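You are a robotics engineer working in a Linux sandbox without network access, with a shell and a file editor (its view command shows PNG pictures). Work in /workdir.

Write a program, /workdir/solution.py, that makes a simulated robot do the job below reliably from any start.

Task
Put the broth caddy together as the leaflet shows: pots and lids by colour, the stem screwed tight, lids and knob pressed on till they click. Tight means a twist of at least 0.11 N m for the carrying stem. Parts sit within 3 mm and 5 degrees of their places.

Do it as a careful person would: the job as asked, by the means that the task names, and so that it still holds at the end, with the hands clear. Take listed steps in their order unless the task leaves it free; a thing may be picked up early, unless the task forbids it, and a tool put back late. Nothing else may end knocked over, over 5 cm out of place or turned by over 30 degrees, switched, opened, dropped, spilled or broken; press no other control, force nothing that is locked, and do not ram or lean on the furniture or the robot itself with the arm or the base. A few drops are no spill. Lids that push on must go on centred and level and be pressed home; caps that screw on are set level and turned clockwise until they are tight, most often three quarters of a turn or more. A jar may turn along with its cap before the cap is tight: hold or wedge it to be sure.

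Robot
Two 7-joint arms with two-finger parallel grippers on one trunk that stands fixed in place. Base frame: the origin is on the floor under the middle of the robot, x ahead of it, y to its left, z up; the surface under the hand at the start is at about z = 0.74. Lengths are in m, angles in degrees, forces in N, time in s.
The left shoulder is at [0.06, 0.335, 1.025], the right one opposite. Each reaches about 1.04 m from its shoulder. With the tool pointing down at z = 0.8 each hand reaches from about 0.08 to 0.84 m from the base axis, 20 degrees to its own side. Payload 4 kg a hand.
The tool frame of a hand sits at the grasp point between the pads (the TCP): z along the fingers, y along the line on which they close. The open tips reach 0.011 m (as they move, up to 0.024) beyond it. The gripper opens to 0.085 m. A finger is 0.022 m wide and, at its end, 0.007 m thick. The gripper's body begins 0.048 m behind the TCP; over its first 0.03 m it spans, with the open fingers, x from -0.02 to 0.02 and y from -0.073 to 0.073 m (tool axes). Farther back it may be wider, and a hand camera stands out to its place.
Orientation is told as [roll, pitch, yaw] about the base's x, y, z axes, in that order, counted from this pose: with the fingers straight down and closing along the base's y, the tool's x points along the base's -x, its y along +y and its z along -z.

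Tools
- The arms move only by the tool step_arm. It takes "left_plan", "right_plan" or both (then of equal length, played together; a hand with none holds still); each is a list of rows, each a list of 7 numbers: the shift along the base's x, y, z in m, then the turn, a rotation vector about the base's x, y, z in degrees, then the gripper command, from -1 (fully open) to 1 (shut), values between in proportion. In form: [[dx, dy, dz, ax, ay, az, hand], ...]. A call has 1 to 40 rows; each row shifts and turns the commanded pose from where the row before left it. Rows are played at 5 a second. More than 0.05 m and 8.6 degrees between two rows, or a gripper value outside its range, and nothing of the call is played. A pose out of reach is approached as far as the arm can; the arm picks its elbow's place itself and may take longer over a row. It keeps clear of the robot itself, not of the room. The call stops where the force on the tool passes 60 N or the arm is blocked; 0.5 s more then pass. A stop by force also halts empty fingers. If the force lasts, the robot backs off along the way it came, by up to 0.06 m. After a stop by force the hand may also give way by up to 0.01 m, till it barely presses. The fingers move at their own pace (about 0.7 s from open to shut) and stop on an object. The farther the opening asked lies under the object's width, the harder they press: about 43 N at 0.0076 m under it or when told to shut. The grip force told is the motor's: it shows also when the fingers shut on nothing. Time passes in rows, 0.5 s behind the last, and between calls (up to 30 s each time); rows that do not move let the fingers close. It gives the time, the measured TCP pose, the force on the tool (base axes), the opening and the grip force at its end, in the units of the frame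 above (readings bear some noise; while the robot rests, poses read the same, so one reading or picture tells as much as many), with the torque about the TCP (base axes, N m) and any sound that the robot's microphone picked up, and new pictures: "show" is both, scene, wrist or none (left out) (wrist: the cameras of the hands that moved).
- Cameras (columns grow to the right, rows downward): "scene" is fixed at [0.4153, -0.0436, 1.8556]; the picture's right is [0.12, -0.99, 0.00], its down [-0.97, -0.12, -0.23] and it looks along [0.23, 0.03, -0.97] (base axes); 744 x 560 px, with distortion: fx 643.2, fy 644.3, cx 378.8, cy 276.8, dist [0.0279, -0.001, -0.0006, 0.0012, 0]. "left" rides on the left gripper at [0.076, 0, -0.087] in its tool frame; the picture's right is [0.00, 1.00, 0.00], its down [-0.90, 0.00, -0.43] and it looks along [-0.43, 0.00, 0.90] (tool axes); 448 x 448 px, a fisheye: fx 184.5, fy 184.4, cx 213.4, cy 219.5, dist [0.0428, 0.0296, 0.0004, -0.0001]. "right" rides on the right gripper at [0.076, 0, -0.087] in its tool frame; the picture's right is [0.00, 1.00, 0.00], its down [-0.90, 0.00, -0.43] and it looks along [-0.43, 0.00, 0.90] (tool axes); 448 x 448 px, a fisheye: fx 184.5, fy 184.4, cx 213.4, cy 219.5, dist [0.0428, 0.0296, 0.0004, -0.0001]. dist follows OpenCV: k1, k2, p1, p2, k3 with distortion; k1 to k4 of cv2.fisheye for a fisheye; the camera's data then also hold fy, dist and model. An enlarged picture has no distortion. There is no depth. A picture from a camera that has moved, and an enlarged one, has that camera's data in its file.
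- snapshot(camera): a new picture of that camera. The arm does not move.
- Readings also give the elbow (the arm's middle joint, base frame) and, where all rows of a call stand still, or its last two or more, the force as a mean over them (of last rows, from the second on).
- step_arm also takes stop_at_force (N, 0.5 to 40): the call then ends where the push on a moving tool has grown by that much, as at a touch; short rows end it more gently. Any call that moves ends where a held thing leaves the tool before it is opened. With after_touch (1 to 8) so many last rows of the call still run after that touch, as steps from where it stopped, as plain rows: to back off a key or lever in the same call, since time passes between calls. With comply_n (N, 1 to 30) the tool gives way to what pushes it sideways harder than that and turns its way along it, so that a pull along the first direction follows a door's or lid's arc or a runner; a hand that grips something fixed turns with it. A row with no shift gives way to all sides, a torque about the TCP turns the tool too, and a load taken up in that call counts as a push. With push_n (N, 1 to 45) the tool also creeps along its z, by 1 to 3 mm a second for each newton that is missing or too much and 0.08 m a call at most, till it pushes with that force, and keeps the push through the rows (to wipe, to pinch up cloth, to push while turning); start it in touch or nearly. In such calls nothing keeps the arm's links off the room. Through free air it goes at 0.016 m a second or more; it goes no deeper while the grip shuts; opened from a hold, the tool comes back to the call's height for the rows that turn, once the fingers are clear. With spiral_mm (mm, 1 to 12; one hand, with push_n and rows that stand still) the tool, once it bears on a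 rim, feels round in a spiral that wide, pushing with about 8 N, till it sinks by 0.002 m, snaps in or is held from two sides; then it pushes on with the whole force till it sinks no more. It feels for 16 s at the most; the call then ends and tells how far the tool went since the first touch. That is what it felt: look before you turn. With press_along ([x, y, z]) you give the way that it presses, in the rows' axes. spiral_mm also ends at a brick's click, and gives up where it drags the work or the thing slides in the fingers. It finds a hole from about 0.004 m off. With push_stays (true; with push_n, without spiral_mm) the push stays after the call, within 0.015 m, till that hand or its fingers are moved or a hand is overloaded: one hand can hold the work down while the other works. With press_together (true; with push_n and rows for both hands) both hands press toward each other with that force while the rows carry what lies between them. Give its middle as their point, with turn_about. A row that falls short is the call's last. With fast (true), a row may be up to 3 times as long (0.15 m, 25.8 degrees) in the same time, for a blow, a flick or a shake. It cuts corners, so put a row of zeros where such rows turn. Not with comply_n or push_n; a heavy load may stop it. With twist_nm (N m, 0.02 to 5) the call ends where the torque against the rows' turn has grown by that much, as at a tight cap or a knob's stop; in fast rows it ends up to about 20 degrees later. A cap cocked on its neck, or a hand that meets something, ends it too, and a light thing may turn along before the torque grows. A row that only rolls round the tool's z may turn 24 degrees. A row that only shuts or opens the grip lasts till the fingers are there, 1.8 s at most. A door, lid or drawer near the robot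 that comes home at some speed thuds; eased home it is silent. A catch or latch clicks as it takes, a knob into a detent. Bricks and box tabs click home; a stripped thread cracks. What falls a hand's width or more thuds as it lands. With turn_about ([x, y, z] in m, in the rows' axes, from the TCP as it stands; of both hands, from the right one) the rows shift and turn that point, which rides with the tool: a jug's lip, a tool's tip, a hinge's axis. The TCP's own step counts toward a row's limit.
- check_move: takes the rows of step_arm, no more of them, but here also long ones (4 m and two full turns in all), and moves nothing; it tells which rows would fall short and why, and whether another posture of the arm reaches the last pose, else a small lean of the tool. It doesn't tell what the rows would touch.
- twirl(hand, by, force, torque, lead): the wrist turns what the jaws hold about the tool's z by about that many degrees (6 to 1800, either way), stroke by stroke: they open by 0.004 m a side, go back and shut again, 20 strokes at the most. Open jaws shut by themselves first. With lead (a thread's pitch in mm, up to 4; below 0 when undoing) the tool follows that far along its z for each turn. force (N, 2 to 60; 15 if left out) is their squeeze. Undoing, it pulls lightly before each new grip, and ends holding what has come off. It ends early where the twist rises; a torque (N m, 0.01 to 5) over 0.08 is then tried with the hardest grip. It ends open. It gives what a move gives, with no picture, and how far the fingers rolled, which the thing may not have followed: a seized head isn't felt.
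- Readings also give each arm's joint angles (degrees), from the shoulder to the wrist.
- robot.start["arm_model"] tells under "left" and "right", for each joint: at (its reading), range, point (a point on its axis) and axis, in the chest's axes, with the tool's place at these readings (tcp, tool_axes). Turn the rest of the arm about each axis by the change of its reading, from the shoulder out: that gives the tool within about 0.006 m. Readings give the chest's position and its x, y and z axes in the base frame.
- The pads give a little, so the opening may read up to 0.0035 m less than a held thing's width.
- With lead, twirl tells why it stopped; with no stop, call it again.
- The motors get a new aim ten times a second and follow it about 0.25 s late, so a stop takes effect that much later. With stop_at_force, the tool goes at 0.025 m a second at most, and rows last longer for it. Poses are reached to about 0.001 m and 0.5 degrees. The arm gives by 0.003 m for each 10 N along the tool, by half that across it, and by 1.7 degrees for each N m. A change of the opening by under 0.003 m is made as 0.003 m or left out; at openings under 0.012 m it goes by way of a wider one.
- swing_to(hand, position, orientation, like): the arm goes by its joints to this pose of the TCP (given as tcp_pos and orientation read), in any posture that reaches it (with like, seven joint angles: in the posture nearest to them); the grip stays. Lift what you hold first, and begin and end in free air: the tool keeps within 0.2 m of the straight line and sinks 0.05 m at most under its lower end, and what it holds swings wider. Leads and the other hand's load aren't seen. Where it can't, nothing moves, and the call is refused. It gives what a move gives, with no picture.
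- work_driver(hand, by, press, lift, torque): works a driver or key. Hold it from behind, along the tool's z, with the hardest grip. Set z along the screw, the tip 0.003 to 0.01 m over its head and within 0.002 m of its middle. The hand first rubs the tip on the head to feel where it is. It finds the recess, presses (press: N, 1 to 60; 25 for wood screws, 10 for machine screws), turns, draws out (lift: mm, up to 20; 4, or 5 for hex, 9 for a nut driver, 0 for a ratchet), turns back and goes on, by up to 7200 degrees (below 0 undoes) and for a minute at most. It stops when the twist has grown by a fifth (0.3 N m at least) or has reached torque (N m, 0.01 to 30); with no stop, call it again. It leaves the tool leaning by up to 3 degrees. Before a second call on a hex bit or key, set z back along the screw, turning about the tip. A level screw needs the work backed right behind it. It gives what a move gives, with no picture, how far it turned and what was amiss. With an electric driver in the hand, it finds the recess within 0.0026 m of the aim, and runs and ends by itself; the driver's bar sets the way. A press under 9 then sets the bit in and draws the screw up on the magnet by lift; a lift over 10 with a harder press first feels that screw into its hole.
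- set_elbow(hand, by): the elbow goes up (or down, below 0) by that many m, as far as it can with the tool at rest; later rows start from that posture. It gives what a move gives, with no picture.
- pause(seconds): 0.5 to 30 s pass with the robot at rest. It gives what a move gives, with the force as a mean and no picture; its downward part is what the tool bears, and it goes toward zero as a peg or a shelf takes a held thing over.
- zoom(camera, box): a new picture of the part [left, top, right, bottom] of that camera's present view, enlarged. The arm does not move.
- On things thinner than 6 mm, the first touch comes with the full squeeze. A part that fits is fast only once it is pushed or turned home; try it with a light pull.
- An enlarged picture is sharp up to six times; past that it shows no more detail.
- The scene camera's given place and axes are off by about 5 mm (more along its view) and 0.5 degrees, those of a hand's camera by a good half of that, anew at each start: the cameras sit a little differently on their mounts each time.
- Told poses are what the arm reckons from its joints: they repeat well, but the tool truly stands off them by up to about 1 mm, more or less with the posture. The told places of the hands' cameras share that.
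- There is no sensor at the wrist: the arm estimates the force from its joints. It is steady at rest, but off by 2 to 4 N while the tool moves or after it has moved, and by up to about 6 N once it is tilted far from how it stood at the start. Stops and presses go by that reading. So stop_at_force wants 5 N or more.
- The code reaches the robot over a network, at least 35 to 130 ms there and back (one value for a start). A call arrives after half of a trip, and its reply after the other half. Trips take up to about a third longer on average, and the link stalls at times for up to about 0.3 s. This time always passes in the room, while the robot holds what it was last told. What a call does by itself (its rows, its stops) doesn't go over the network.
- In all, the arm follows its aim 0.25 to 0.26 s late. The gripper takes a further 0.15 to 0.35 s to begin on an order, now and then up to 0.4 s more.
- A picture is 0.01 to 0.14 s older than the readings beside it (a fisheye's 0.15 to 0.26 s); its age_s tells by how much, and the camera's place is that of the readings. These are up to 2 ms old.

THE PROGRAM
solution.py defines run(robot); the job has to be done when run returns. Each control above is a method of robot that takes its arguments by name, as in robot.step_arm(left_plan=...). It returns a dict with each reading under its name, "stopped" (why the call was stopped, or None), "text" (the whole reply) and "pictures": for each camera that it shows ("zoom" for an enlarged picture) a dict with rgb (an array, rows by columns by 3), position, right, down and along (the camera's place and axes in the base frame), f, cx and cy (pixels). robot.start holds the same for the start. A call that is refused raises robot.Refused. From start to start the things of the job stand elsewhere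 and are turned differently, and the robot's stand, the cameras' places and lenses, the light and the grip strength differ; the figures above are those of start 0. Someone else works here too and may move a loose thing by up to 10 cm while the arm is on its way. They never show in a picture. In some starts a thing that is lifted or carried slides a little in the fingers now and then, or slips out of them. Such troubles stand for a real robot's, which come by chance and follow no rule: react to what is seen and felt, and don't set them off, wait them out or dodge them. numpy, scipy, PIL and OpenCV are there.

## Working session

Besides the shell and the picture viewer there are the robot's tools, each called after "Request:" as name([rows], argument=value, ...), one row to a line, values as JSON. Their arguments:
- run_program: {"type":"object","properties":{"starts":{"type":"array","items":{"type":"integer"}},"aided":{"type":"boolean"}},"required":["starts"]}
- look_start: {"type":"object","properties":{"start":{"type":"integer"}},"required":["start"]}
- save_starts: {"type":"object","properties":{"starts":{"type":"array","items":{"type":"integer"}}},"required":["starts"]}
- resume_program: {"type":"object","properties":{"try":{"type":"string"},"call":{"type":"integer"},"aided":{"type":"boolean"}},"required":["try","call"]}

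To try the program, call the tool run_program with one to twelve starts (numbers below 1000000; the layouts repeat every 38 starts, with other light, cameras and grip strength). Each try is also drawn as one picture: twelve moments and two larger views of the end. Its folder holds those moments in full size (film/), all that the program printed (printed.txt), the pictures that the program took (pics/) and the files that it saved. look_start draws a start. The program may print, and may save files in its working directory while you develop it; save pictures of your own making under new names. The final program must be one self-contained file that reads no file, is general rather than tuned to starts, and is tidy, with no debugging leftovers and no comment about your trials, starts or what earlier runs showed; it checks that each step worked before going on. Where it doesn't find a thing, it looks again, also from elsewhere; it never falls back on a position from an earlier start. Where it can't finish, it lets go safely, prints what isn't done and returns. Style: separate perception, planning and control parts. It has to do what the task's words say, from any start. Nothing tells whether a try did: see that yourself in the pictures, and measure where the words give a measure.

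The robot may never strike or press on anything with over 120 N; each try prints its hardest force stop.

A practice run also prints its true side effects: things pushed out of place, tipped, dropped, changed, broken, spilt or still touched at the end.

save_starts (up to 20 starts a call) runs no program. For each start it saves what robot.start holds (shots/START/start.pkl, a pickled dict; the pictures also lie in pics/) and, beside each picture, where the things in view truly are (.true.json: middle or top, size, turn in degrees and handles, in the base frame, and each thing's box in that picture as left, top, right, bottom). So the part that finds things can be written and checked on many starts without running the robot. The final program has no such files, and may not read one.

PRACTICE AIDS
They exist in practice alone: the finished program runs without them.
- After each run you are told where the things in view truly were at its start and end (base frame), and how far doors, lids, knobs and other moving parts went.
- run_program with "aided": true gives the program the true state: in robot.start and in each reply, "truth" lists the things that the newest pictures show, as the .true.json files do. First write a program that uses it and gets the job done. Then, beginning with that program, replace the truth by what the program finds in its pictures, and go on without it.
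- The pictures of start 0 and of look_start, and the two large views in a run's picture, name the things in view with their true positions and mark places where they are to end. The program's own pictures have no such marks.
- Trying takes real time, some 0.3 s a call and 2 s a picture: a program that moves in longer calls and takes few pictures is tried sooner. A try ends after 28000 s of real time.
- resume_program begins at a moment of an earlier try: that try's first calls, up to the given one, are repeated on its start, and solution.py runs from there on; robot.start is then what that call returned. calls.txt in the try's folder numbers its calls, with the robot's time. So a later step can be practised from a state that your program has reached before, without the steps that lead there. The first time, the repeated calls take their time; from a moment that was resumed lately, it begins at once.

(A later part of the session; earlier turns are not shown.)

```bash
cd /workdir && cat src/35_finders.py
```

```text
# ======================================================================================
# Perception: colours, and the search for the caddy and the parts
# ======================================================================================

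WORK_AREA = ((0.21, 0.93), (-0.66, 0.66))  # the ranges of x and y
TOP_CELL = 0.002
SURE_SUPPORT = 0.65
UNDECIDED = 0.3  # the score of an edge that may as well belong to something else


def chroma(rgb, cast):
    """Redness, yellowness and brightness, freed of the camera's colour cast."""
    r, g, b = np.moveaxis((rgb + 2) / cast, -1, 0)
    total = r + g + b
    return (r - g) / total, (r + g - 2 * b) / total, total / 3


def colour_cast(picture):
    """The tint of light and camera, from the least yellow of the bright pixels: the table."""
    rgb = cv2.GaussianBlur(np.asarray(picture["rgb"], np.float32), (0, 0), 1.5).reshape(-1, 3)
    rgb = rgb[(rgb[:, 1] > 0.6 * np.percentile(rgb[:, 1], 85)) & (rgb.max(axis=1) < 250)]
    tints = rgb / rgb.mean(axis=1, keepdims=True)
    return np.median(tints[tints[:, 2] > np.percentile(tints[:, 2], 60)], axis=0)


def colour_maps(view):
    """For each colour, how well every pixel of the view fits it (0 to 1)."""
    red, yellow, bright = chroma(cv2.GaussianBlur(view.rgb, (0, 0), 1.2), view.cast)
    bright = bright / np.percentile(bright, 80)
    lit = ramp(bright, 0.05, 0.15)
    maps = {"red": lit * ramp(red - 0.3 * yellow, 0.06, 0.15) * ramp(yellow, -0.25, -0.1),
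            "yellow": lit * ramp(yellow - 0.8 * red, 0.42, 0.55) * ramp(red, -0.1, -0.02),
            "green": lit * ramp(red, -0.08, -0.16) * ramp(yellow, -0.15, 0.05),
            "blue": lit * ramp(yellow, -0.2, -0.4)}
    plain = 1 - np.max(list(maps.values()), axis=0)
    maps["black"] = plain * ramp(yellow, 0.45, 0.25) * ramp(bright, 0.8, 0.4)
    maps["white"] = plain * lit * ramp(yellow, 0.3, 0.2)
    maps["lit"] = lit
    return {name: image.astype(np.float32) for name, image in maps.items()}


def doubled(directions):
    """Directions with their angle doubled, so that opposite ones agree."""
    x, y = directions[..., 0], directions[..., 1]
    return np.stack([x * x - y * y, 2 * x * y], axis=-1)


def edge_field(tone, blur):
    """Per pixel, the doubled direction of the edge there, as long as the edge is clear."""
    soft = cv2.GaussianBlur(tone, (0, 0), blur)
    slopes = np.stack([cv2.Sobel(soft, cv2.CV_32F, *order, scale=blur / 8)
                       for order in ((1, 0), (0, 1))], axis=-1)
    field = doubled(slopes).sum(axis=2)
    field /= np.linalg.norm(field, axis=-1, keepdims=True) + 0.035 ** 2
    return cv2.GaussianBlur(field, (0, 0), blur)


class TopView:
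    """A level grid over the work area, onto which a view can be laid as if seen from above."""

    def __init__(self, view, z):
        xs, ys = (np.arange(low, high, TOP_CELL) for low, high in WORK_AREA)
        self.points = np.stack(np.broadcast_arrays(xs[None], ys[:, None], z), axis=-1)
        self.pixels = view.project(self.points)
        coarse = self.points[::3, ::3]
        seen = view.sees(coarse.reshape(-1, 3)).reshape(coarse.shape[:2]).astype(np.uint8)
        seen = cv2.erode(seen, np.ones((3, 3), np.uint8))
        self.seen = cv2.resize(seen, (len(xs), len(ys))).astype(np.float32)
        self.edges = edge_field(sample(view.tone, self.pixels), 0.9) * self.seen[..., None]

    def lay(self, image):
        return sample(image, self.pixels) * self.seen

    def peaks(self, score, apart, count):
        score, found = score.copy(), []
        while len(found) < count and score.max() > 0:
            found.append(self.points.reshape(-1, 3)[np.argmax(score)])
            score[np.linalg.norm(self.points - found[-1], axis=2) < apart] = 0
        return found

    def ring_response(self, radius):
        """At each cell, how much of a circle of this radius round it shows as an edge."""
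        reach = int(radius / TOP_CELL) + 2
        offsets = np.stack(np.meshgrid(*[np.arange(-reach, reach + 1.0)] * 2), axis=-1)
        band = np.exp(-0.5 * (np.linalg.norm(offsets, axis=2) - radius / TOP_CELL) ** 2)
        kernel = doubled(unit(offsets)) * (band / band.sum())[..., None]
        return sum(cv2.filter2D(self.edges[..., i], -1, kernel[..., i],
                                borderType=cv2.BORDER_CONSTANT) for i in (0, 1))

    def roundness(self, size):
        """High where edges of all directions meet within about this size."""
        blur = size / TOP_CELL
        amount = cv2.GaussianBlur(np.linalg.norm(self.edges, axis=2), (0, 0), blur)
        return amount - np.linalg.norm(cv2.GaussianBlur(self.edges, (0, 0), blur), axis=2)


def standing_on_table(pose):
    return np.r_[(pose.p[2] - CADDY_TOP_Z) / 0.002, pose.axis[:2] / np.radians(0.5)]


def search_caddy(view, with_pots=False):
    """The likeliest pose of the caddy, from its five rings or pots; which is first stays open."""
    top = TopView(view, CADDY_TOP_Z)
    rings = np.maximum(top.ring_response(RING_OUTER), 0)
    rings = np.sqrt(rings * np.maximum(top.ring_response(RING_INNER), 0.3 * rings))
    if with_pots:
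        rings = np.maximum(rings, TopView(view, POT_TOP_Z + 0.002).ring_response(RING_INNER))
    best = (-1.0, None)
    for yaw in range(0, 72, 2):
        shifts = RINGS @ turn_z(yaw).T / TOP_CELL
        score = sum(cv2.warpAffine(rings, np.array([[1, 0, -x], [0, 1, -y]]), rings.shape[::-1])
                    for x, y, _ in shifts)
        if score.max() > best[0]:
            best = (score.max(), Pose(top.points.reshape(-1, 3)[np.argmax(score)], turn_z(yaw)))
    return best[1]


def ring_colours(view, caddy, others=()):
    """For each ring (rows) and each of COLOURS (columns), how well they match in this view."""
    band = ring_directions(1.0, 0.15)[0] * (RING_INNER + RING_OUTER) / 2
    table = np.zeros((5, len(COLOURS)))
    for k, middle in enumerate(RINGS):
        points = caddy.to_world(middle + band)
        points = points[view.sees(points, others)]
        if len(points) > 5:
            table[k] = [sample(view.colours[c], view.project(points)).mean() for c in COLOURS]
    return table


def lowest_point(shape, pose):
    return pose.p[2] - shape.depth_below_middle(pose.axis)


def colour_share(view, shape, pose, colour):
    """How much of the shape's picture has this colour; deep shade counts neither way."""
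    edges, _ = view.outline(shape, pose)
    if len(edges) < 6:
        return 0.0
    spokes = edges.points - pose.p
    inner = view.project(np.concatenate([pose.p + share * spokes for share in (0.5, 0.8, 0.93)]))
    match, lit = sample(view.colours[colour], inner), sample(view.colours["lit"], inner)
    return float(match.mean() / max(np.maximum(match, lit).mean(), 0.3))


def tinted_spots(view, colour):
    """Places where something round of this colour shows."""
    top = TopView(view, BOARD_Z + 0.015)
    tint = cv2.GaussianBlur(top.lay(view.colours[colour]), (0, 0), 0.012 / TOP_CELL)
    return top.peaks((tint - 0.12) * np.sqrt(np.maximum(top.roundness(0.015), 0)), 0.035, 16)


def plausibility(view, part, pose):
    """Favours the right colour, and the attitudes in which a part usually rests."""
    flat = 1.0 if part.kind.rests_flat(pose) else 0.9
    upright = 1.0 if pose.tilt < 30 or part.shape is STEM else 0.85
    return flat * upright * (0.25 + min(colour_share(view, part.shape, pose, part.colour), 0.75))


def end_for_end(view, pot):
    """Whether a pot is the other way round, or None if neither end shows well enough to tell.

    A mouth is darker than its rim; a bottom is not.
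    """
    way = np.sign((view.camera.p - pot.p) @ pot.axis)
    end = pot.p + way * pot.axis * POT.height / 2
    circle = ring_directions(1.0, 0.15)[0] @ pot.R.T
    tones = []
    for radii, percentile in (((0.006, 0.012, 0.016, 0.019), 25), ((0.0235,), 50)):
        points = end + np.concatenate([radius * circle for radius in radii])
        points = points[view.sees(points)]
        if len(points) < 10 or angle(view.camera.p - end, way * pot.axis) > 71:
            return None
        light = sample(view.smooth, view.project(points)).sum(axis=1)
        tones.append(np.percentile(light, percentile))
    return bool(tones[0] < 0.65 * tones[1]) != (way > 0)


def alike(a, b, shift, degrees):
    """Whether two poses of a part agree within this shift and this angle between their axes."""
    return norm(a.p - b.p) < shift and angle(a.axis, b.axis) < degrees


def right_way_round(view, pot, fits, known):
    """The fit of a pot, or the best of the fits that have it end for end if that is likelier."""
    def likelihood(fit):
        return fit.support + 0.03 * any(alike(fit.pose, last, 0.02, 20) for last in known)

    rival = max((fit for fit in fits if alike(fit.pose, pot.pose.reversed(), 0.01, 20)),
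                key=likelihood)
    reverse = end_for_end(view, pot.pose)
    if reverse is None:
        reverse = likelihood(rival) > likelihood(pot)
    return rival if reverse else pot


def clashes(pose, others):
    """Whether another part is known to be at this very place."""
    return any(norm(pose.p - other.p) < 0.02 for _, other in others)


def guess_poses(view, part, spot, levels, others=()):
    """Slides the part's outline round a spot in each attitude; gives (score, pose), best first."""
    field = edge_field(view.tone, max(0.7, 0.001 / view.pixel_size(spot)))
    field = np.dstack([field * view.unexplained[..., None], 1 - view.unexplained])
    steps = np.arange(-0.024, 0.025, 0.002)
    shifts = np.stack(np.meshgrid(steps, steps, [0.0]), axis=-1).reshape(-1, 3)
    guesses = []
    rough_levels = np.arange(min(levels) + 0.004, max(levels) + 0.01, 0.02)
    for level, axis in itertools.product(rough_levels, part.kind.axes(part.astray)):
        height = level + part.shape.depth_below_middle(axis)
        pose = Pose.of_part(view.on_level(view.project(spot), height), axis)
        edges, share = view.outline(part.shape, pose, others, 0.003 / view.pixel_size(spot))
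        if share < 0.4:
            continue
        wanted = np.c_[doubled(view.across(edges)[1]), np.full(len(edges), UNDECIDED)]
        wanted *= (edges.weights / edges.weights.sum())[:, None]
        seen = sample(field, view.project(edges.points + shifts[:, None]))
        scores = np.sum(seen * wanted, axis=(1, 2))
        pose = pose.shifted(shifts[np.argmax(scores)])
        if not clashes(pose, others):
            guesses.append((scores.max() * plausibility(view, part, pose), pose))
    return sorted(guesses, key=lambda guess: -guess[0])


def variants(pose):
    """Poses that a fit may have missed narrowly: slid along the axis, end for end, or tipped."""
    poses = [Pose.of_part(pose.p + slide * pose.axis, way * pose.axis)
             for way in (1, -1) for slide in (-0.008, -0.004, 0.004, 0.008)]
    return poses + [Pose(pose.p, pose.R @ turn(0.3 * heading(a))) for a in range(0, 360, 90)]


def near(expected, shift, degrees):
    """A prior that holds a pose to the expected one, within about this shift and turn."""
    def prior(pose):
        turned = turn_of(pose.R @ expected.R.T)
        return np.r_[(pose.p - expected.p) / shift, turned / np.radians(degrees)]
    return prior


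def resting_between(shape, levels):
    """A prior that has the lowest point of a shape somewhere among these levels."""
    middle, slack = (max(levels) + min(levels)) / 2, (max(levels) - min(levels)) / 4
    return lambda pose: np.r_[lowest_point(shape, pose) - middle] / slack


def resting_flat(shape, level, tilt):
    """A prior that has a shape on this level, on its side (tilt 90) or on one of its ends."""
    def prior(pose):
        askew = pose.axis[2] if tilt == 90 else pose.axis[:2]
        return np.r_[(lowest_point(shape, pose) - level) / 0.001, askew / 0.002]
    return prior


def search_part(view, part, spot, levels, others=()):
    """The fit of a part that rests near the spot on or between the levels, or None.

    Where the picture leaves a choice, the part is taken to lie flat and as it was last seen.
    """
    shape, kind = part.shape, part.kind
    known = [] if part.pose is None else [part.pose]

    def fitted(start, prior=resting_between(shape, levels)):
        return fit_pose(view, shape, start, prior, others)

    def merit(fit):
        pose = fit.pose
        if fit.visible <= 0.4 or clashes(pose, others):
            return 0.0
        on_a_level = np.abs(lowest_point(shape, pose) - np.array(levels)).min() < 0.0015
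        flat = on_a_level and kind.rests_flat(pose)
        stayed = any(alike(pose, last, 0.004, 8) for last in known)
        return (1 + 0.08 * flat + 0.08 * stayed) * fit.evidence * plausibility(view, part, pose)

    guesses = known + [pose for _, pose in guess_poses(view, part, spot, levels, others)]
    if not guesses:
        return None
    count = 33 if shape is KNOB or part.astray else 7
    fits = [fitted(guess) for guess in guesses[:count]]
    fits += [fitted(variant) for variant in variants(max(fits, key=merit).pose)]
    leader = max(fits, key=merit).pose
    starts = [leader, leader.reversed()] + guesses[:2 + len(known)]
    fits += [fitted(pose, resting_flat(shape, level, tilt))
             for tilt, level, pose in itertools.product(kind.flat_tilts, levels, starts)
             if abs(pose.tilt - tilt) < 25 and abs(lowest_point(shape, pose) - level) < 0.015]
    best = max(fits, key=merit)
    if shape is POT:
        fits += [fitted(best.pose.reversed()), Fit(shape, best.pose.reversed(), view, others)]
        best = right_way_round(view, best, fits, known)
    right_colour = colour_share(view, shape, best.pose, part.colour) > 0.35
    return best if best.support > SURE_SUPPORT and right_colour and merit(best) > 0 else None


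def search_held(view, part, tool, expected):
    """The fit of a part between the fingers, where it may have slid or swung."""
    def gripped(start, slack):
        def prior(pose):
            held = tool.inverse() @ pose
            return np.r_[(held.p - start.p) / [0.002 * slack, 0.0007, 0.002 * slack],
                         (held.axis - start.axis) / [0.025 * slack, 0.025, 0.025 * slack]]
        return fit_pose(view, part.shape, tool @ start, prior)

    best = gripped(expected, 1)
    if best.support < 0.8:
        swings, across, outward = (-0.5, -0.25, 0, 0.25, 0.5), (-0.006, 0, 0.006), (0, 0.007, 0.014)
        for swing, x, z in itertools.product(swings, across, outward):
            swung = Pose([x, 0, z + 0.012], turn([0, swing, 0])) @ expected.shifted([0, 0, -0.012])
            fit = gripped(swung, 4)
            if fit.support > best.support + 0.03 and fit.evidence > best.evidence:
                best = fit
    if part.shape is POT and end_for_end(view, best.pose):
        best = gripped(tool.inverse() @ best.pose.reversed(), 1)
    return best
```

```bash
cd /workdir && cat src/40_scene.py
```

```text
# ======================================================================================
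# Perception: what is known of the scene, and how the hand cameras keep it up to date
# ======================================================================================


class Part:
    """One of the twelve parts, and what is known of it."""

    def __init__(self, kind, colour):
        self.kind, self.shape, self.colour = KINDS[kind], KINDS[kind].shape, colour
        self.name = kind if colour == "black" else f"{colour} {kind}"
        self.pose = None  # where it lies loose; None while that isn't known
        self.last_place = None
        self.astray = False  # it fell or went missing, and may lie anywhere and anyhow
        self.mirages = []  # places where it seemed to be, and was not
        self.on_caddy = False
        self.done = False
        self.goes = self.setbacks = 0

    @property
    def floor(self):
        """The level of the surface round the part; one that leans is taken to lean on a board."""
        foot = lowest_point(self.shape, self.pose)
        flat = self.pose.p[0] < BOARDS_FROM_X or self.kind.rests_flat(self.pose)
        return TABLE_Z if flat and foot < (TABLE_Z + BOARD_Z) / 2 else max(BOARD_Z, foot - 0.003)


class Scene:
    """The caddy and its parts."""

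    def __init__(self):
        self.caddy = None
        self.ring_of = {}
        self.back_wall = 0.0  # nothing is known of the room beyond the farthest part
        self.stem, self.knob = Part("stem", "black"), Part("knob", "black")
        self.pots = {colour: Part("pot", colour) for colour in COLOURS}
        self.lids = {colour: Part("lid", colour) for colour in COLOURS}
        self.steps = [[self.stem], [*self.pots.values()], [*self.lids.values()], [self.knob]]
        self.parts = [part for step in self.steps for part in step]

    def seat(self, part):
        """The pose that a part has when it is home."""
        foot = RINGS[self.ring_of[part.colour]] if part.colour in COLOURS else np.zeros(3)
        return self.caddy @ Pose(foot + UP * (part.kind.seat_height + part.shape.height / 2))

    def solids(self, but=None):
        """The (shape, pose) of each part whose place is known."""
        return [(part.shape, self.seat(part) if part.on_caddy else part.pose) for part in self.parts
                if part is not but and (part.on_caddy or part.pose is not None)]

    def round_about(self, spot, part):
        """The solids that may hide some of a part near this spot."""
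        body = CADDY_BODY, self.caddy.raised(-CADDY_BODY.height / 2)
        return [(shape, pose) for shape, pose in [*self.solids(but=part), body]
                if level_distance(pose.p, spot) < shape.radius + 0.14]

    def cloud(self, but=None, caddy=True):
        """Points on the surfaces of everything that a hand must keep clear of."""
        clouds = [pose.to_world(shape.skin) for shape, pose in self.solids(but)]
        if caddy and self.caddy is not None:
            clouds.append(self.caddy.to_world(CADDY_SKIN))
        return np.concatenate(clouds + [np.zeros((0, 3))])

    def levels(self, spot):
        """The heights of the surfaces on which a part may rest near this spot."""
        if level_distance(spot, self.caddy.p) > CADDY_RADIUS + 0.02:
            return [TABLE_Z, BOARD_Z]
        tops = {self.seat(part).p[2] + part.shape.height / 2 for part in self.parts
                if part.on_caddy and part.colour in COLOURS}
        return [TABLE_Z, HOLE_Z, CADDY_TOP_Z, *tops]

    def is_taken(self, spot, part):
        """Whether what shows at this spot is known to be something other than the part."""
        if part.astray:
            places = [(mirage, 0.03) for mirage in part.mirages]
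        else:
            places = [(pose.p, shape.radius + 0.008) for shape, pose in self.solids(but=part)]
            places.append((self.caddy.p, CADDY_RADIUS))
        return any(level_distance(spot, middle) < radius for middle, radius in places)

    def next_part(self):
        """The part to work on; within a step, one that keeps giving trouble waits for the rest."""
        for step in self.steps:
            waiting = [part for part in step if not part.done]
            if waiting:
                return min(waiting, key=lambda part: (part.setbacks // 3, not part.astray))
        return None


class Eyes:
    """The two hand cameras."""

    def __init__(self, robot, arms, scene):
        self.robot, self.arms, self.scene = robot, arms, scene
        self.mounts = {hand: Pose(np.zeros(3)) for hand in SIDES}
        self.casts, self.lenses, self.brackets = {}, {}, {}

    # ---- pictures

    def view(self, hand, picture):
        hands = [(self.arms.tool(side), hand_boxes(self.arms.width(side))) for side in SIDES]
        return View(picture, self.mounts[hand], hands, self.casts[hand])

    def wide(self, hand):
        picture = self.robot.snapshot(camera=hand)["pictures"][hand]
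        if hand not in self.casts:
            self.casts[hand], self.lenses[hand] = colour_cast(picture), Lens(picture)
            self.brackets[hand] = self.arms.tool(hand).inverse() @ told_camera(picture)
        return self.view(hand, picture)

    def close(self, hand, middle, radius):
        """An enlarged view of a ball round this point."""
        camera = self.arms.tool(hand) @ self.brackets[hand] @ self.mounts[hand]
        facing = Pose.of_part(middle, middle - camera.p)
        rim = facing.to_world(radius * ring_directions(1.0, 0.2)[0])
        pixels = self.lenses[hand].pixels(camera.to_local(rim)).clip(0, PICTURE_SIZE)
        box = [int(edge) for edge in (*pixels.min(axis=0), *pixels.max(axis=0))]
        try:
            return self.view(hand, self.robot.zoom(camera=hand, box=box)["pictures"]["zoom"])
        except self.robot.Refused as refusal:
            raise Setback("the place is out of the camera's view") from refusal

    def hiders(self, hand, but=None):
        """The solids that may stand between a camera and the caddy."""
        tool, load = self.arms.tool(hand), self.arms.loads[hand]
        near_by = [(shape, pose) for shape, pose in self.scene.solids(but)
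                   if level_distance(pose.p, tool.p) < 0.25]
        return near_by + ([(load.part.shape, tool @ load.held)] if load else [])

    # ---- the caddy

    def find_caddy(self, hand):
        """Searches the whole view for the caddy and reads the colours of its rings."""
        scene, view = self.scene, self.wide(hand)
        guess = search_caddy(view, any(pot.on_caddy for pot in scene.pots.values()))
        if view.outline(CADDY, guess)[1] < 0.8:
            return False
        view = self.close(hand, guess.p, CADDY_RADIUS)
        matches = ring_colours(view, guess)
        rings, colours = linear_sum_assignment(matches, maximize=True)
        before = scene.caddy, scene.ring_of
        scene.caddy = guess
        scene.ring_of = {COLOURS[colour]: ring for ring, colour in zip(rings, colours)}
        if np.sort(matches[rings, colours])[1] > 0.3 and self.track_caddy(hand, view):
            return True
        scene.caddy, scene.ring_of = before
        return False

    def track_caddy(self, hand, view=None):
        """Measures the caddy anew; false if it is no longer where it was."""
        scene, hiders = self.scene, self.hiders(hand)
        view = view or self.close(hand, scene.caddy.p, CADDY_RADIUS)
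        fit = fit_pose(view, CADDY, scene.caddy, standing_on_table, hiders, (0.008,) + FIT_PASSES)
        if fit.support < SURE_SUPPORT or fit.visible < 0.12:
            return False
        matches = ring_colours(view, fit.pose, hiders)
        for colour, ring in scene.ring_of.items():
            lead = matches[ring].max() - matches[ring, COLOURS.index(colour)]
            if lead > 0.6 and COLOURS[matches[ring].argmax()] != "white":
                return False
        scene.caddy = Pose([*fit.pose.p[:2], CADDY_TOP_Z], turn_z(azimuth(fit.pose.R[:, 0])))
        return True

    def sight_caddy(self, hand):
        """One sighting for solve_mount, or None."""
        view = self.close(hand, self.scene.caddy.p, CADDY_RADIUS + 0.008)
        found = search_caddy(view)
        fifths = round((azimuth(self.scene.caddy.R[:, 0]) - azimuth(found.R[:, 0])) / 72)
        guess = found @ Pose(np.zeros(3), turn_z(72 * fifths))
        fit = fit_pose(view, CADDY, guess, others=self.hiders(hand))
        return (view.told, view.camera.inverse() @ fit.pose) if fit.support > 0.75 else None

    # ---- loose parts

    def likely_places(self, view, part):
        """Up to three places where a wide view shows something like the part, the best first."""
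        scene = self.scene
        spots = [spot for spot in tinted_spots(view, part.colour) if not scene.is_taken(spot, part)]
        guesses = []
        for spot in spots[:8 if part.astray or part.colour in ("white", "black") else 3]:
            others = scene.round_about(spot, part)
            guesses += guess_poses(view, part, spot, scene.levels(spot), others)[:1]
        places = []
        for score, pose in sorted(guesses, key=lambda guess: -guess[0]):
            new = all(norm(pose.p - place) > 0.02 for place in places)
            if score >= 0.35 and new and not scene.is_taken(pose.p, part):
                places.append(pose.p)
        return places[:3]

    def find_parts(self, hand, parts):
        """Searches the whole view for these parts, the boldly coloured ones first."""
        view = self.wide(hand)
        if any(part.astray for part in parts):
            view.discount(self.scene.solids(), self.scene.caddy)
        for part in sorted(parts, key=lambda part: {"white": 1, "black": 2}.get(part.colour, 0)):
            for place in self.likely_places(view, part):
                if self.track_part(hand, part, place):
                    break

    def track_part(self, hand, part, spot):
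        """Measures a loose part near this spot; its pose is None if it isn't there.

        For a part that is astray, a weak match counts only if it agrees with the look before.
        """
        scene, before = self.scene, part.pose
        view = self.close(hand, spot, part.shape.reach + 0.02)
        others = scene.round_about(spot, part)
        if part.astray:
            view.discount(others, scene.caddy)
        fit = search_part(view, part, spot, scene.levels(spot), others)
        found = fit is not None and not scene.is_taken(fit.pose.p, part)
        if part.astray and before is not None:
            found = found and (fit.support > 0.8 or alike(fit.pose, before, 0.008, 20))
            if not found:
                part.mirages.append(before.p)
        part.pose = fit.pose if found else None
        if found:
            part.last_place = part.pose.p
        return found

    def recheck_near(self, hand, spot, but):
        """Measures anew the loose parts in plain view round a spot; gives those that are gone."""
        view, gone = self.wide(hand), []
        for part in self.scene.parts:
            if part is but or part.pose is None or norm(part.pose.p - spot) > 0.2:
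                continue
            others = self.scene.round_about(part.pose.p, part)
            in_view = view.outline(part.shape, part.pose, others)[1] > 0.7
            if in_view and not self.track_part(hand, part, part.pose.p):
                gone.append(part)
        return gone

    # ---- parts in the hand and on the caddy

    def measure_load(self, hand):
        """Measures how the part sits between the fingers now."""
        tool, load = self.arms.tool(hand), self.arms.loads[hand]
        view = self.close(hand, (tool @ load.held).p, load.part.shape.reach + 0.012)
        fit = search_held(view, load.part, tool, load.held)
        if fit.support > 0.5:
            load.held = tool.inverse() @ fit.pose
        return fit.support > 0.5

    def measure_seat(self, hand, part):
        """Where exactly the part has to go, seen from just above that place."""
        scene = self.scene
        if part.shape is not LID:
            if not self.track_caddy(hand):
                raise Setback("the caddy has moved")
            return scene.seat(part)
        pot = scene.pots[part.colour]
        standing = scene.seat(pot)
        view = self.close(hand, standing.p + UP * POT.height / 2, 0.04)
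        fit = fit_pose(view, POT_MOUTH, standing, near(standing, 0.001, 0.3),
                       self.hiders(hand, but=pot), FIT_PASSES[2:])
        shift = (fit.pose.p - standing.p) * [1, 1, 0]
        if fit.support < 0.4 or norm(shift) > 0.004:
            pot.done = False
            raise Setback("its pot is not where it was")
        return scene.seat(part).shifted(shift)

    def is_home(self, hand, part):
        """Whether the part shows at its place on the caddy."""
        seat = self.scene.seat(part)
        view = self.close(hand, seat.p, part.shape.reach + 0.015)
        shape = POT_MOUTH if part.shape is POT else part.shape
        fit = fit_pose(view, shape, seat, near(seat, 0.003, 2.0), self.hiders(hand, but=part))
        if part.shape is POT:
            shows = fit.support > 0.4 and not end_for_end(view, fit.pose)
        else:
            shows = fit.support > 0.55
        off = fit.pose.p - seat.p
        return shows and norm(off[:2]) < 0.006 and abs(off[2]) < 0.003 and fit.pose.tilt < 5
```

```bash
cd /workdir && cat src/50_planning.py
```

```text
# ======================================================================================
# Planning: reach, grasps and routes
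# ======================================================================================

SHOULDERS = {hand: np.array([0.06, 0.335 * side, 1.025]) for hand, side in SIDES.items()}
UPPER_ARM, FOREARM, WRIST_TO_TCP = 0.4208, 0.3143, 0.31
WORKING_STRETCH = 0.718  # shoulder to wrist, where the hand touches things
UTMOST_STRETCH = 0.728
FINGER_ROOM = 0.016  # how much wider than a part the fingers are when they come
STANDOFF = 0.07  # how far from a part the hand stops to look at it
PARKED_JOINTS = (-38, 22, -30, 98, 12, 64, 93)
SPINS = np.array([turn_z(spin) for spin in range(0, 360, 10)])


def posture(hand, places, turns):
    """For tool poses: the arm's stretch, the wrist's bend, and its roll from mid range."""
    fingers = turns[..., 2]
    arm = places - WRIST_TO_TCP * fingers - SHOULDERS[hand]
    stretch = np.linalg.norm(arm, axis=-1, keepdims=True)
    along = arm / stretch
    up = unit(UP - along * along[..., 2:])
    elbow_way = unit(up + 0.27 * SIDES[hand] * np.cross(up, along))
    ahead = (UPPER_ARM ** 2 - FOREARM ** 2 + stretch ** 2) / (2 * stretch)
    elbow = ahead * along + np.sqrt(np.maximum(UPPER_ARM ** 2 - ahead ** 2, 0)) * elbow_way
    x, y, z = np.moveaxis(np.einsum("...ji,...j->...i", turns, unit(arm - elbow)), -1, 0)
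    return stretch[..., 0], np.degrees(np.arccos(z.clip(-1, 1))), np.degrees(np.arctan2(y, x))


def is_twisted(hand, tool, joints):
    """Whether the joints are wound far from the posture that the plans reckon with."""
    _, bend, roll = posture(hand, tool.p, tool.R)
    return abs(joints[0]) > 120 or (bend > 25 and abs(joints[6] + SIDES[hand] * roll) > 70)


def stacked(poses):
    return np.array([pose.p for pose in poses]), np.array([pose.R for pose in poses])


def stretch_of(hand, tool):
    return norm(tool.backed(WRIST_TO_TCP).p - SHOULDERS[hand])


def within_reach(hand, tool):
    """The pose, drawn level toward the shoulder as far as that is needed to reach it."""
    arm = tool.backed(WRIST_TO_TCP).p - SHOULDERS[hand]
    excess = norm(arm[:2]) - np.sqrt(UTMOST_STRETCH ** 2 - arm[2] ** 2)
    return tool.shifted(-max(excess, 0) * unit(arm * [1, 1, 0]))


def looking_at(hand, spot, height, yaw):
    """A pose above a spot, leaning back as far as it has to for the arm to get there."""
    toward = azimuth(SHOULDERS[hand] - [*spot[:2], 0])
    for tilt in range(0, 25, 2):
        pose = Pose.of_tool([*spot[:2], height], yaw, leaning(tilt, toward))
        if stretch_of(hand, pose) < WORKING_STRETCH:
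            break
    return within_reach(hand, pose)


def parking(hand):
    return Pose.of_tool([0.46, 0.44 * SIDES[hand], 0.97], 90 * SIDES[hand])


def sweep(hand, start, goal):
    """Closely spaced poses from start to goal, within reach and the way round the wrist can go."""
    (lean, yaw), (end_lean, end_yaw) = start.lean_and_yaw(), goal.lean_and_yaw()

    def between(yawing):
        turning = np.hypot(np.degrees(norm(end_lean - lean)), yawing)
        count = int(max(norm(goal.p - start.p) / 0.01, turning / 2)) + 2
        poses = [Pose(start.p + t * (goal.p - start.p),
                      turn(lean + t * (end_lean - lean)) @ turn_z(yaw + t * yawing) @ TOOL_DOWN)
                 for t in np.linspace(0, 1, count)]
        return [within_reach(hand, pose) for pose in poses]

    def most_roll(poses):
        return np.abs(np.unwrap(posture(hand, *stacked(poses))[2], period=360)).max()

    short = wrap(end_yaw - yaw)
    if abs(short) < 15:
        return between(short)
    return min(between(short), between(short - 360 * np.sign(short)), key=most_roll)


@dataclass
class Grasp:
    """A part between the fingers; `held` is its pose in the tool frame."""

    part: Part
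    held: Pose
    width: float
    cost: float

    @property
    def opening(self):
        return self.width + FINGER_ROOM


def grasps_of(part, most_slant, least_depth=0.0):
    """Grasps across the part's axis, the straight and deep ones first."""
    grasps = []
    slants = [slant for slant in np.arange(-172.5, 181, 7.5) if abs(slant) <= most_slant]
    for rank, (width, height, depths) in enumerate(part.kind.grips):
        for slant, depth in itertools.product(slants, depths):
            axis = leaning(180 - slant, 0)
            crossing = UP * (tip_reach(width) - depth)
            held = Pose.of_part(crossing + axis * (part.shape.height / 2 - height), axis)
            clear = hand_gap(width + 0.004, held.to_world(part.shape.skin)) > 0.0012
            if clear and depth >= least_depth:
                cost = (slant / 25) ** 2 + 4 * (1 - depth / depths[0]) ** 2 + rank
                grasps.append(Grasp(part, held, width, cost))
    return sorted(grasps, key=lambda grasp: grasp.cost)


@dataclass
class Stance:
    """A tool pose at which the hand works, and how much speaks against it."""

    tool: Pose
    cost: float


def turning_costs(turns, now):
    return np.sqrt(np.maximum(3 - np.sum(turns * now.R, axis=(1, 2)), 0)) / 2


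@dataclass
class Room:
    """What a hand has to keep clear of."""

    cloud: np.ndarray
    floor: float
    back_wall: float

    def awkwardness(self, hand, places, turns, openings):
        """For tool poses, what posture, floor and back wall hold against them; inf if barred."""
        stretch, bend, roll = posture(hand, places, turns)
        corners = np.concatenate([hand_corners(opening) for opening in openings])
        low = places[:, 2] + np.min(turns[:, 2] @ corners.T, axis=1)
        outward = np.array([1, 0, -0.5])  # the leaflet behind the parts leans back
        overhang = ((places - TABLE_Z * UP) @ outward - self.back_wall
                    + np.max(outward @ turns @ corners.T, axis=1))
        wrists = places - WRIST_TO_TCP * turns[:, :, 2]
        lean = np.degrees(np.arccos(-turns[:, 2, 2].clip(-1, 1)))
        possible = ((stretch < WORKING_STRETCH) & (stretch > 0.36) & (bend > 25) & (bend < 112)
                    & (lean < 62) & (np.abs(roll) < 155) & (low > self.floor + 0.002)
                    & (overhang < 0.025) & (wrists[:, 1] * SIDES[hand] > -0.2)
                    & (wrists[:, 0] > 0.25))
        strain = ((lean / 40) ** 2 + (roll / 150) ** 4 + ramp(stretch, 0.69, 0.72) ** 2
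                  + ramp(stretch, 0.5, 0.36) + 2 * ramp(bend, 45, 25) + ramp(bend, 95, 112))
        closeness = (6 * ramp(overhang, -0.005, 0.025) ** 2 + ramp(low - self.floor, 0.004, 0.002)
                     + 10 * ((low < BOARD_Z + 0.002) & (places[:, 0] > BOARDS_FROM_X)))
        return np.where(possible, strain + closeness, np.inf)

    def best_stance(self, hand, places, turns, openings, costs=0.0, bound=np.inf):
        """The best of these tool poses for a hand with these openings, if it beats the bound."""
        costs = costs + self.awkwardness(hand, places, turns, openings)
        best = None
        for i in np.argsort(costs, kind="stable"):
            if costs[i] >= bound:
                break
            tool = Pose(places[i], turns[i])
            gap = hand_gap(max(openings), tool.to_local(self.cloud))
            cost = costs[i] + 8 * ramp(gap, 0.014, 0.002) ** 2
            if gap > 0.002 and cost < bound:
                best, bound = Stance(tool, cost), cost
        return best

    def best_hold(self, hand, grasp, pose, now=None, bound=np.inf):
        """The best tool pose that has the part at this pose, turned anyhow about its own axis.

        `now` is the tool's present pose, if it is better not to turn far from that.
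        """
        tool, spins = grasp.held.inverse(), pose.R @ SPINS
        places, turns = pose.p + spins @ tool.p, spins @ tool.R
        costs = 0.0 if now is None else turning_costs(turns, now)
        return self.best_stance(hand, places, turns, (grasp.width, grasp.opening), costs, bound)

    def best_touch(self, hand, point, now):
        """The best tool pose that has the shut finger tips on a point."""
        toward = azimuth(SHOULDERS[hand] - point)
        turns = np.array([Pose.of_tool(point, yaw, leaning(lean, toward)).R
                          for lean in range(0, 29, 4) for yaw in range(0, 360, 15)])
        places = point + UP * np.max(-turns[:, 2] @ hand_corners(SHUT).T, axis=1)[:, None]
        places[:, :2] -= tip_reach(SHUT) * turns[:, :2, 2]
        return self.best_stance(hand, places, turns, (SHUT,), turning_costs(turns, now))


@dataclass
class Transfer:
    """How one hand takes a part from where it lies to `goal`; to its seat if that is None."""

    hand: str
    grasp: Grasp
    pick: Pose
    place: Pose
    goal: Pose
    cost: float


class Planner:
    """Works out from the scene where the hands have to be; it moves nothing."""

    def __init__(self, scene):
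        self.scene = scene

    def room(self, part, floor):
        wall = max(self.scene.back_wall, self.scene.caddy.p[0] + CADDY_RADIUS)
        if part.pose is not None:
            wall = max(wall, part.pose.to_world(part.shape.skin)[:, 0].max())
        return Room(self.scene.cloud(but=part), floor, wall)

    def route(self, hand, start, goal, load=None):
        """Legs of poses from start to goal: up, across above everything, and down."""
        if level_distance(start.p, goal.p) < 0.025 and start.apart(goal)[1] < 15:
            return [sweep(hand, start, goal)]
        underside = hand_corners(0.03)
        if load:
            underside = np.concatenate([underside, load.held.to_world(load.part.shape.skin)])
        top = np.max(self.scene.cloud()[:, 2], initial=BOARD_Z + POT.height) + 0.025
        across = [pose.raised(max(0.0, top - pose.to_world(underside)[:, 2].min()))
                  for pose in sweep(hand, start, goal)]
        return [sweep(hand, start, across[0]), [within_reach(hand, pose) for pose in across],
                sweep(hand, across[-1], goal)]

    # ---- carrying parts

    def transfer(self, part, tools):
        """Straight to the part's seat if that can be done, else to a better start on the strip.

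        `tools` are the present poses of the hands. Gives None if no hand can get at the part.
        """
        kind, tilt = part.kind, part.pose.tilt
        if tilt <= kind.direct_tilt:
            hands = [self.screwing_hand()] if part.shape is STEM else list(SIDES)
            grasps = [grasp for grasp in grasps_of(part, kind.grip_slant, 0.005)
                      if grasp.width == kind.grips[0][0]]
            goals = {hand: [self.scene.seat(part)] for hand in hands}
            best = self.cheapest(part, grasps, goals, CADDY_TOP_Z, tools)
            if best:
                best.goal = None
                return best
        grasps = grasps_of(part, 180)
        for new_tilt in kind.drop_tilts:
            if tilt - 110 < new_tilt < tilt + 20:
                goals = {hand: self.free_places(part, hand, new_tilt) for hand in SIDES}
                best = self.cheapest(part, grasps, goals, TABLE_Z, tools)
                if best:
                    return best
        return None

    def cheapest(self, part, grasps, goals, floor, tools):
        """The best transfer with one of these grasps to one of each hand's goals, or None."""
        here, there = self.room(part, part.floor), self.room(part, floor)
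        best, bound = None, np.inf
        for grasp, hand in itertools.product(grasps, goals):
            spent = grasp.cost + 2 * ramp(part.pose.p[1] * SIDES[hand], 0.05, -0.1)
            if spent >= bound:
                continue
            pick = here.best_hold(hand, grasp, part.pose, tools[hand], bound - spent)
            for goal in goals[hand] if pick else ():
                place = there.best_hold(hand, grasp, goal, None, bound - spent - pick.cost)
                if place:
                    bound = spent + pick.cost + place.cost
                    best = Transfer(hand, grasp, pick.tool, place.tool, goal, bound)
        return best

    def free_places(self, part, hand, tilt):
        """Poses on the free strip at this tilt, clear of everything else."""
        side, cloud = SIDES[hand], self.scene.cloud(but=part)
        axis = leaning(tilt, 70 * side)
        height = TABLE_Z + part.shape.depth_below_middle(axis)
        poses = [Pose.of_part([FREE_STRIP_X, y * side, height], axis)
                 for y in (-0.08, 0.0, 0.08, 0.16, 0.24)]
        return [pose for pose in poses if np.hypot(*(cloud - pose.p).T[:2]).min() > 0.07][:3]

    def seating(self, hand, grasp, seat, now):
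        """The tool pose that has the held part on its seat."""
        stance = self.room(grasp.part, CADDY_TOP_Z).best_hold(hand, grasp, seat, now)
        if stance is None:
            raise Setback("it can't be put in as it sits in the fingers")
        return stance.tool

    def putting_down(self, hand, grasp):
        """A tool pose and a part pose to set the load on the strip, as upright as can be."""
        room = self.room(grasp.part, TABLE_Z)
        for tilt in (*grasp.part.kind.drop_tilts, 30, 60, 120):
            for goal in self.free_places(grasp.part, hand, tilt):
                stance = room.best_hold(hand, grasp, goal)
                if stance:
                    return stance.tool, goal
        raise Setback("there is no room to put it down")

    def nudging(self, part, hand, now):
        """A tool pose beside a part and a way to push it: from the caddy, else to the strip."""
        middle, skin = part.pose.p, part.pose.to_world(part.shape.skin)
        at_caddy = level_distance(middle, self.scene.caddy.p) < CADDY_RADIUS + 0.04
        wanted = azimuth(middle - self.scene.caddy.p if at_caddy else [FREE_STRIP_X - middle[0], 0])
        room = self.room(part, part.floor)
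        room.cloud = np.concatenate([room.cloud, skin])
        for swing, rise in itertools.product((0, 40, -40, 80, -80), (-0.004, 0.006)):
            way = heading(wanted + swing)
            behind = middle - (np.max((middle - skin) @ way) + 0.016) * way
            stance = room.best_touch(hand, behind + rise * UP, now)
            if stance:
                return stance.tool, way
        raise Setback("no hand can get at it")

    # ---- screwing

    def screwing_hand(self):
        above = Pose.of_tool(self.scene.caddy.p, 0)
        return min(SIDES, key=lambda hand: stretch_of(hand, above))

    def caddy_pull(self):
        """How far the caddy has to come toward the robot for the wrist to stand above its stud."""
        stem, hand = self.scene.stem, self.screwing_hand()
        upright = self.scene.seat(stem) @ grasps_of(stem, 0)[0].held.inverse()
        for pull in np.arange(0, 0.15, 0.002):
            if stretch_of(hand, upright.shifted([-pull, 0, 0])) < WORKING_STRETCH - 0.001:
                break
        return pull

    def pulling(self, hand, now):
        """A tool pose that has the shut finger tips in the caddy's nearest hole."""
        caddy = self.scene.caddy
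        hole = min(caddy.to_world(RINGS), key=lambda middle: middle[0])
        room = Room(self.scene.cloud(caddy=False), TABLE_Z, caddy.p[0] + CADDY_RADIUS)
        stance = room.best_touch(hand, hole - 0.012 * UP, now)
        if stance is None:
            raise Setback("the finger tips can't get into the caddy")
        return stance.tool

    def bracing(self, hand, screwing):
        """Where shut fingers can hold the caddy down, clear of the other hand as that turns."""
        caddy = self.scene.caddy
        swept = revolved([(norm(np.abs(box[:, :2]).max(axis=0)) - 0.005, z)
                          for box in hand_boxes(0.04)
                          for z in np.arange(box[0, 2], box[1, 2] + 0.005, 0.012)])
        cloud = np.concatenate([self.scene.cloud(but=self.scene.stem, caddy=False),
                                screwing.to_world(swept)])
        tips, tools = hand_corners(SHUT), []
        for gap, lean, swing, yaw in itertools.product(range(5), (28, 36, 44), (-30, 0, 30),
                                                       range(0, 360, 30)):
            outward = azimuth(caddy.R[:, 0]) + 72 * gap + 36
            tool = Pose.of_tool(np.zeros(3), yaw, leaning(lean, outward + swing))
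            corners = tool.to_world(tips[tips[:, 2] > 0.02])
            contact = corners[corners[:, 2] < corners[:, 2].min() + 0.0005].mean(axis=0)
            tools.append(tool.shifted(caddy.p + 0.09 * heading(outward) - contact))
        places, turns = stacked(tools)
        off_side = 4 * ramp(-turns[:, 1, 2] * SIDES[hand], 0.4, -0.2)
        room = Room(cloud, CADDY_TOP_Z - 0.007, caddy.p[0] + CADDY_RADIUS)
        stance = room.best_stance(hand, places, turns, (SHUT,), off_side)
        if stance is None:
            raise Setback("the other hand can't get at the caddy to hold it")
        return stance.tool
```

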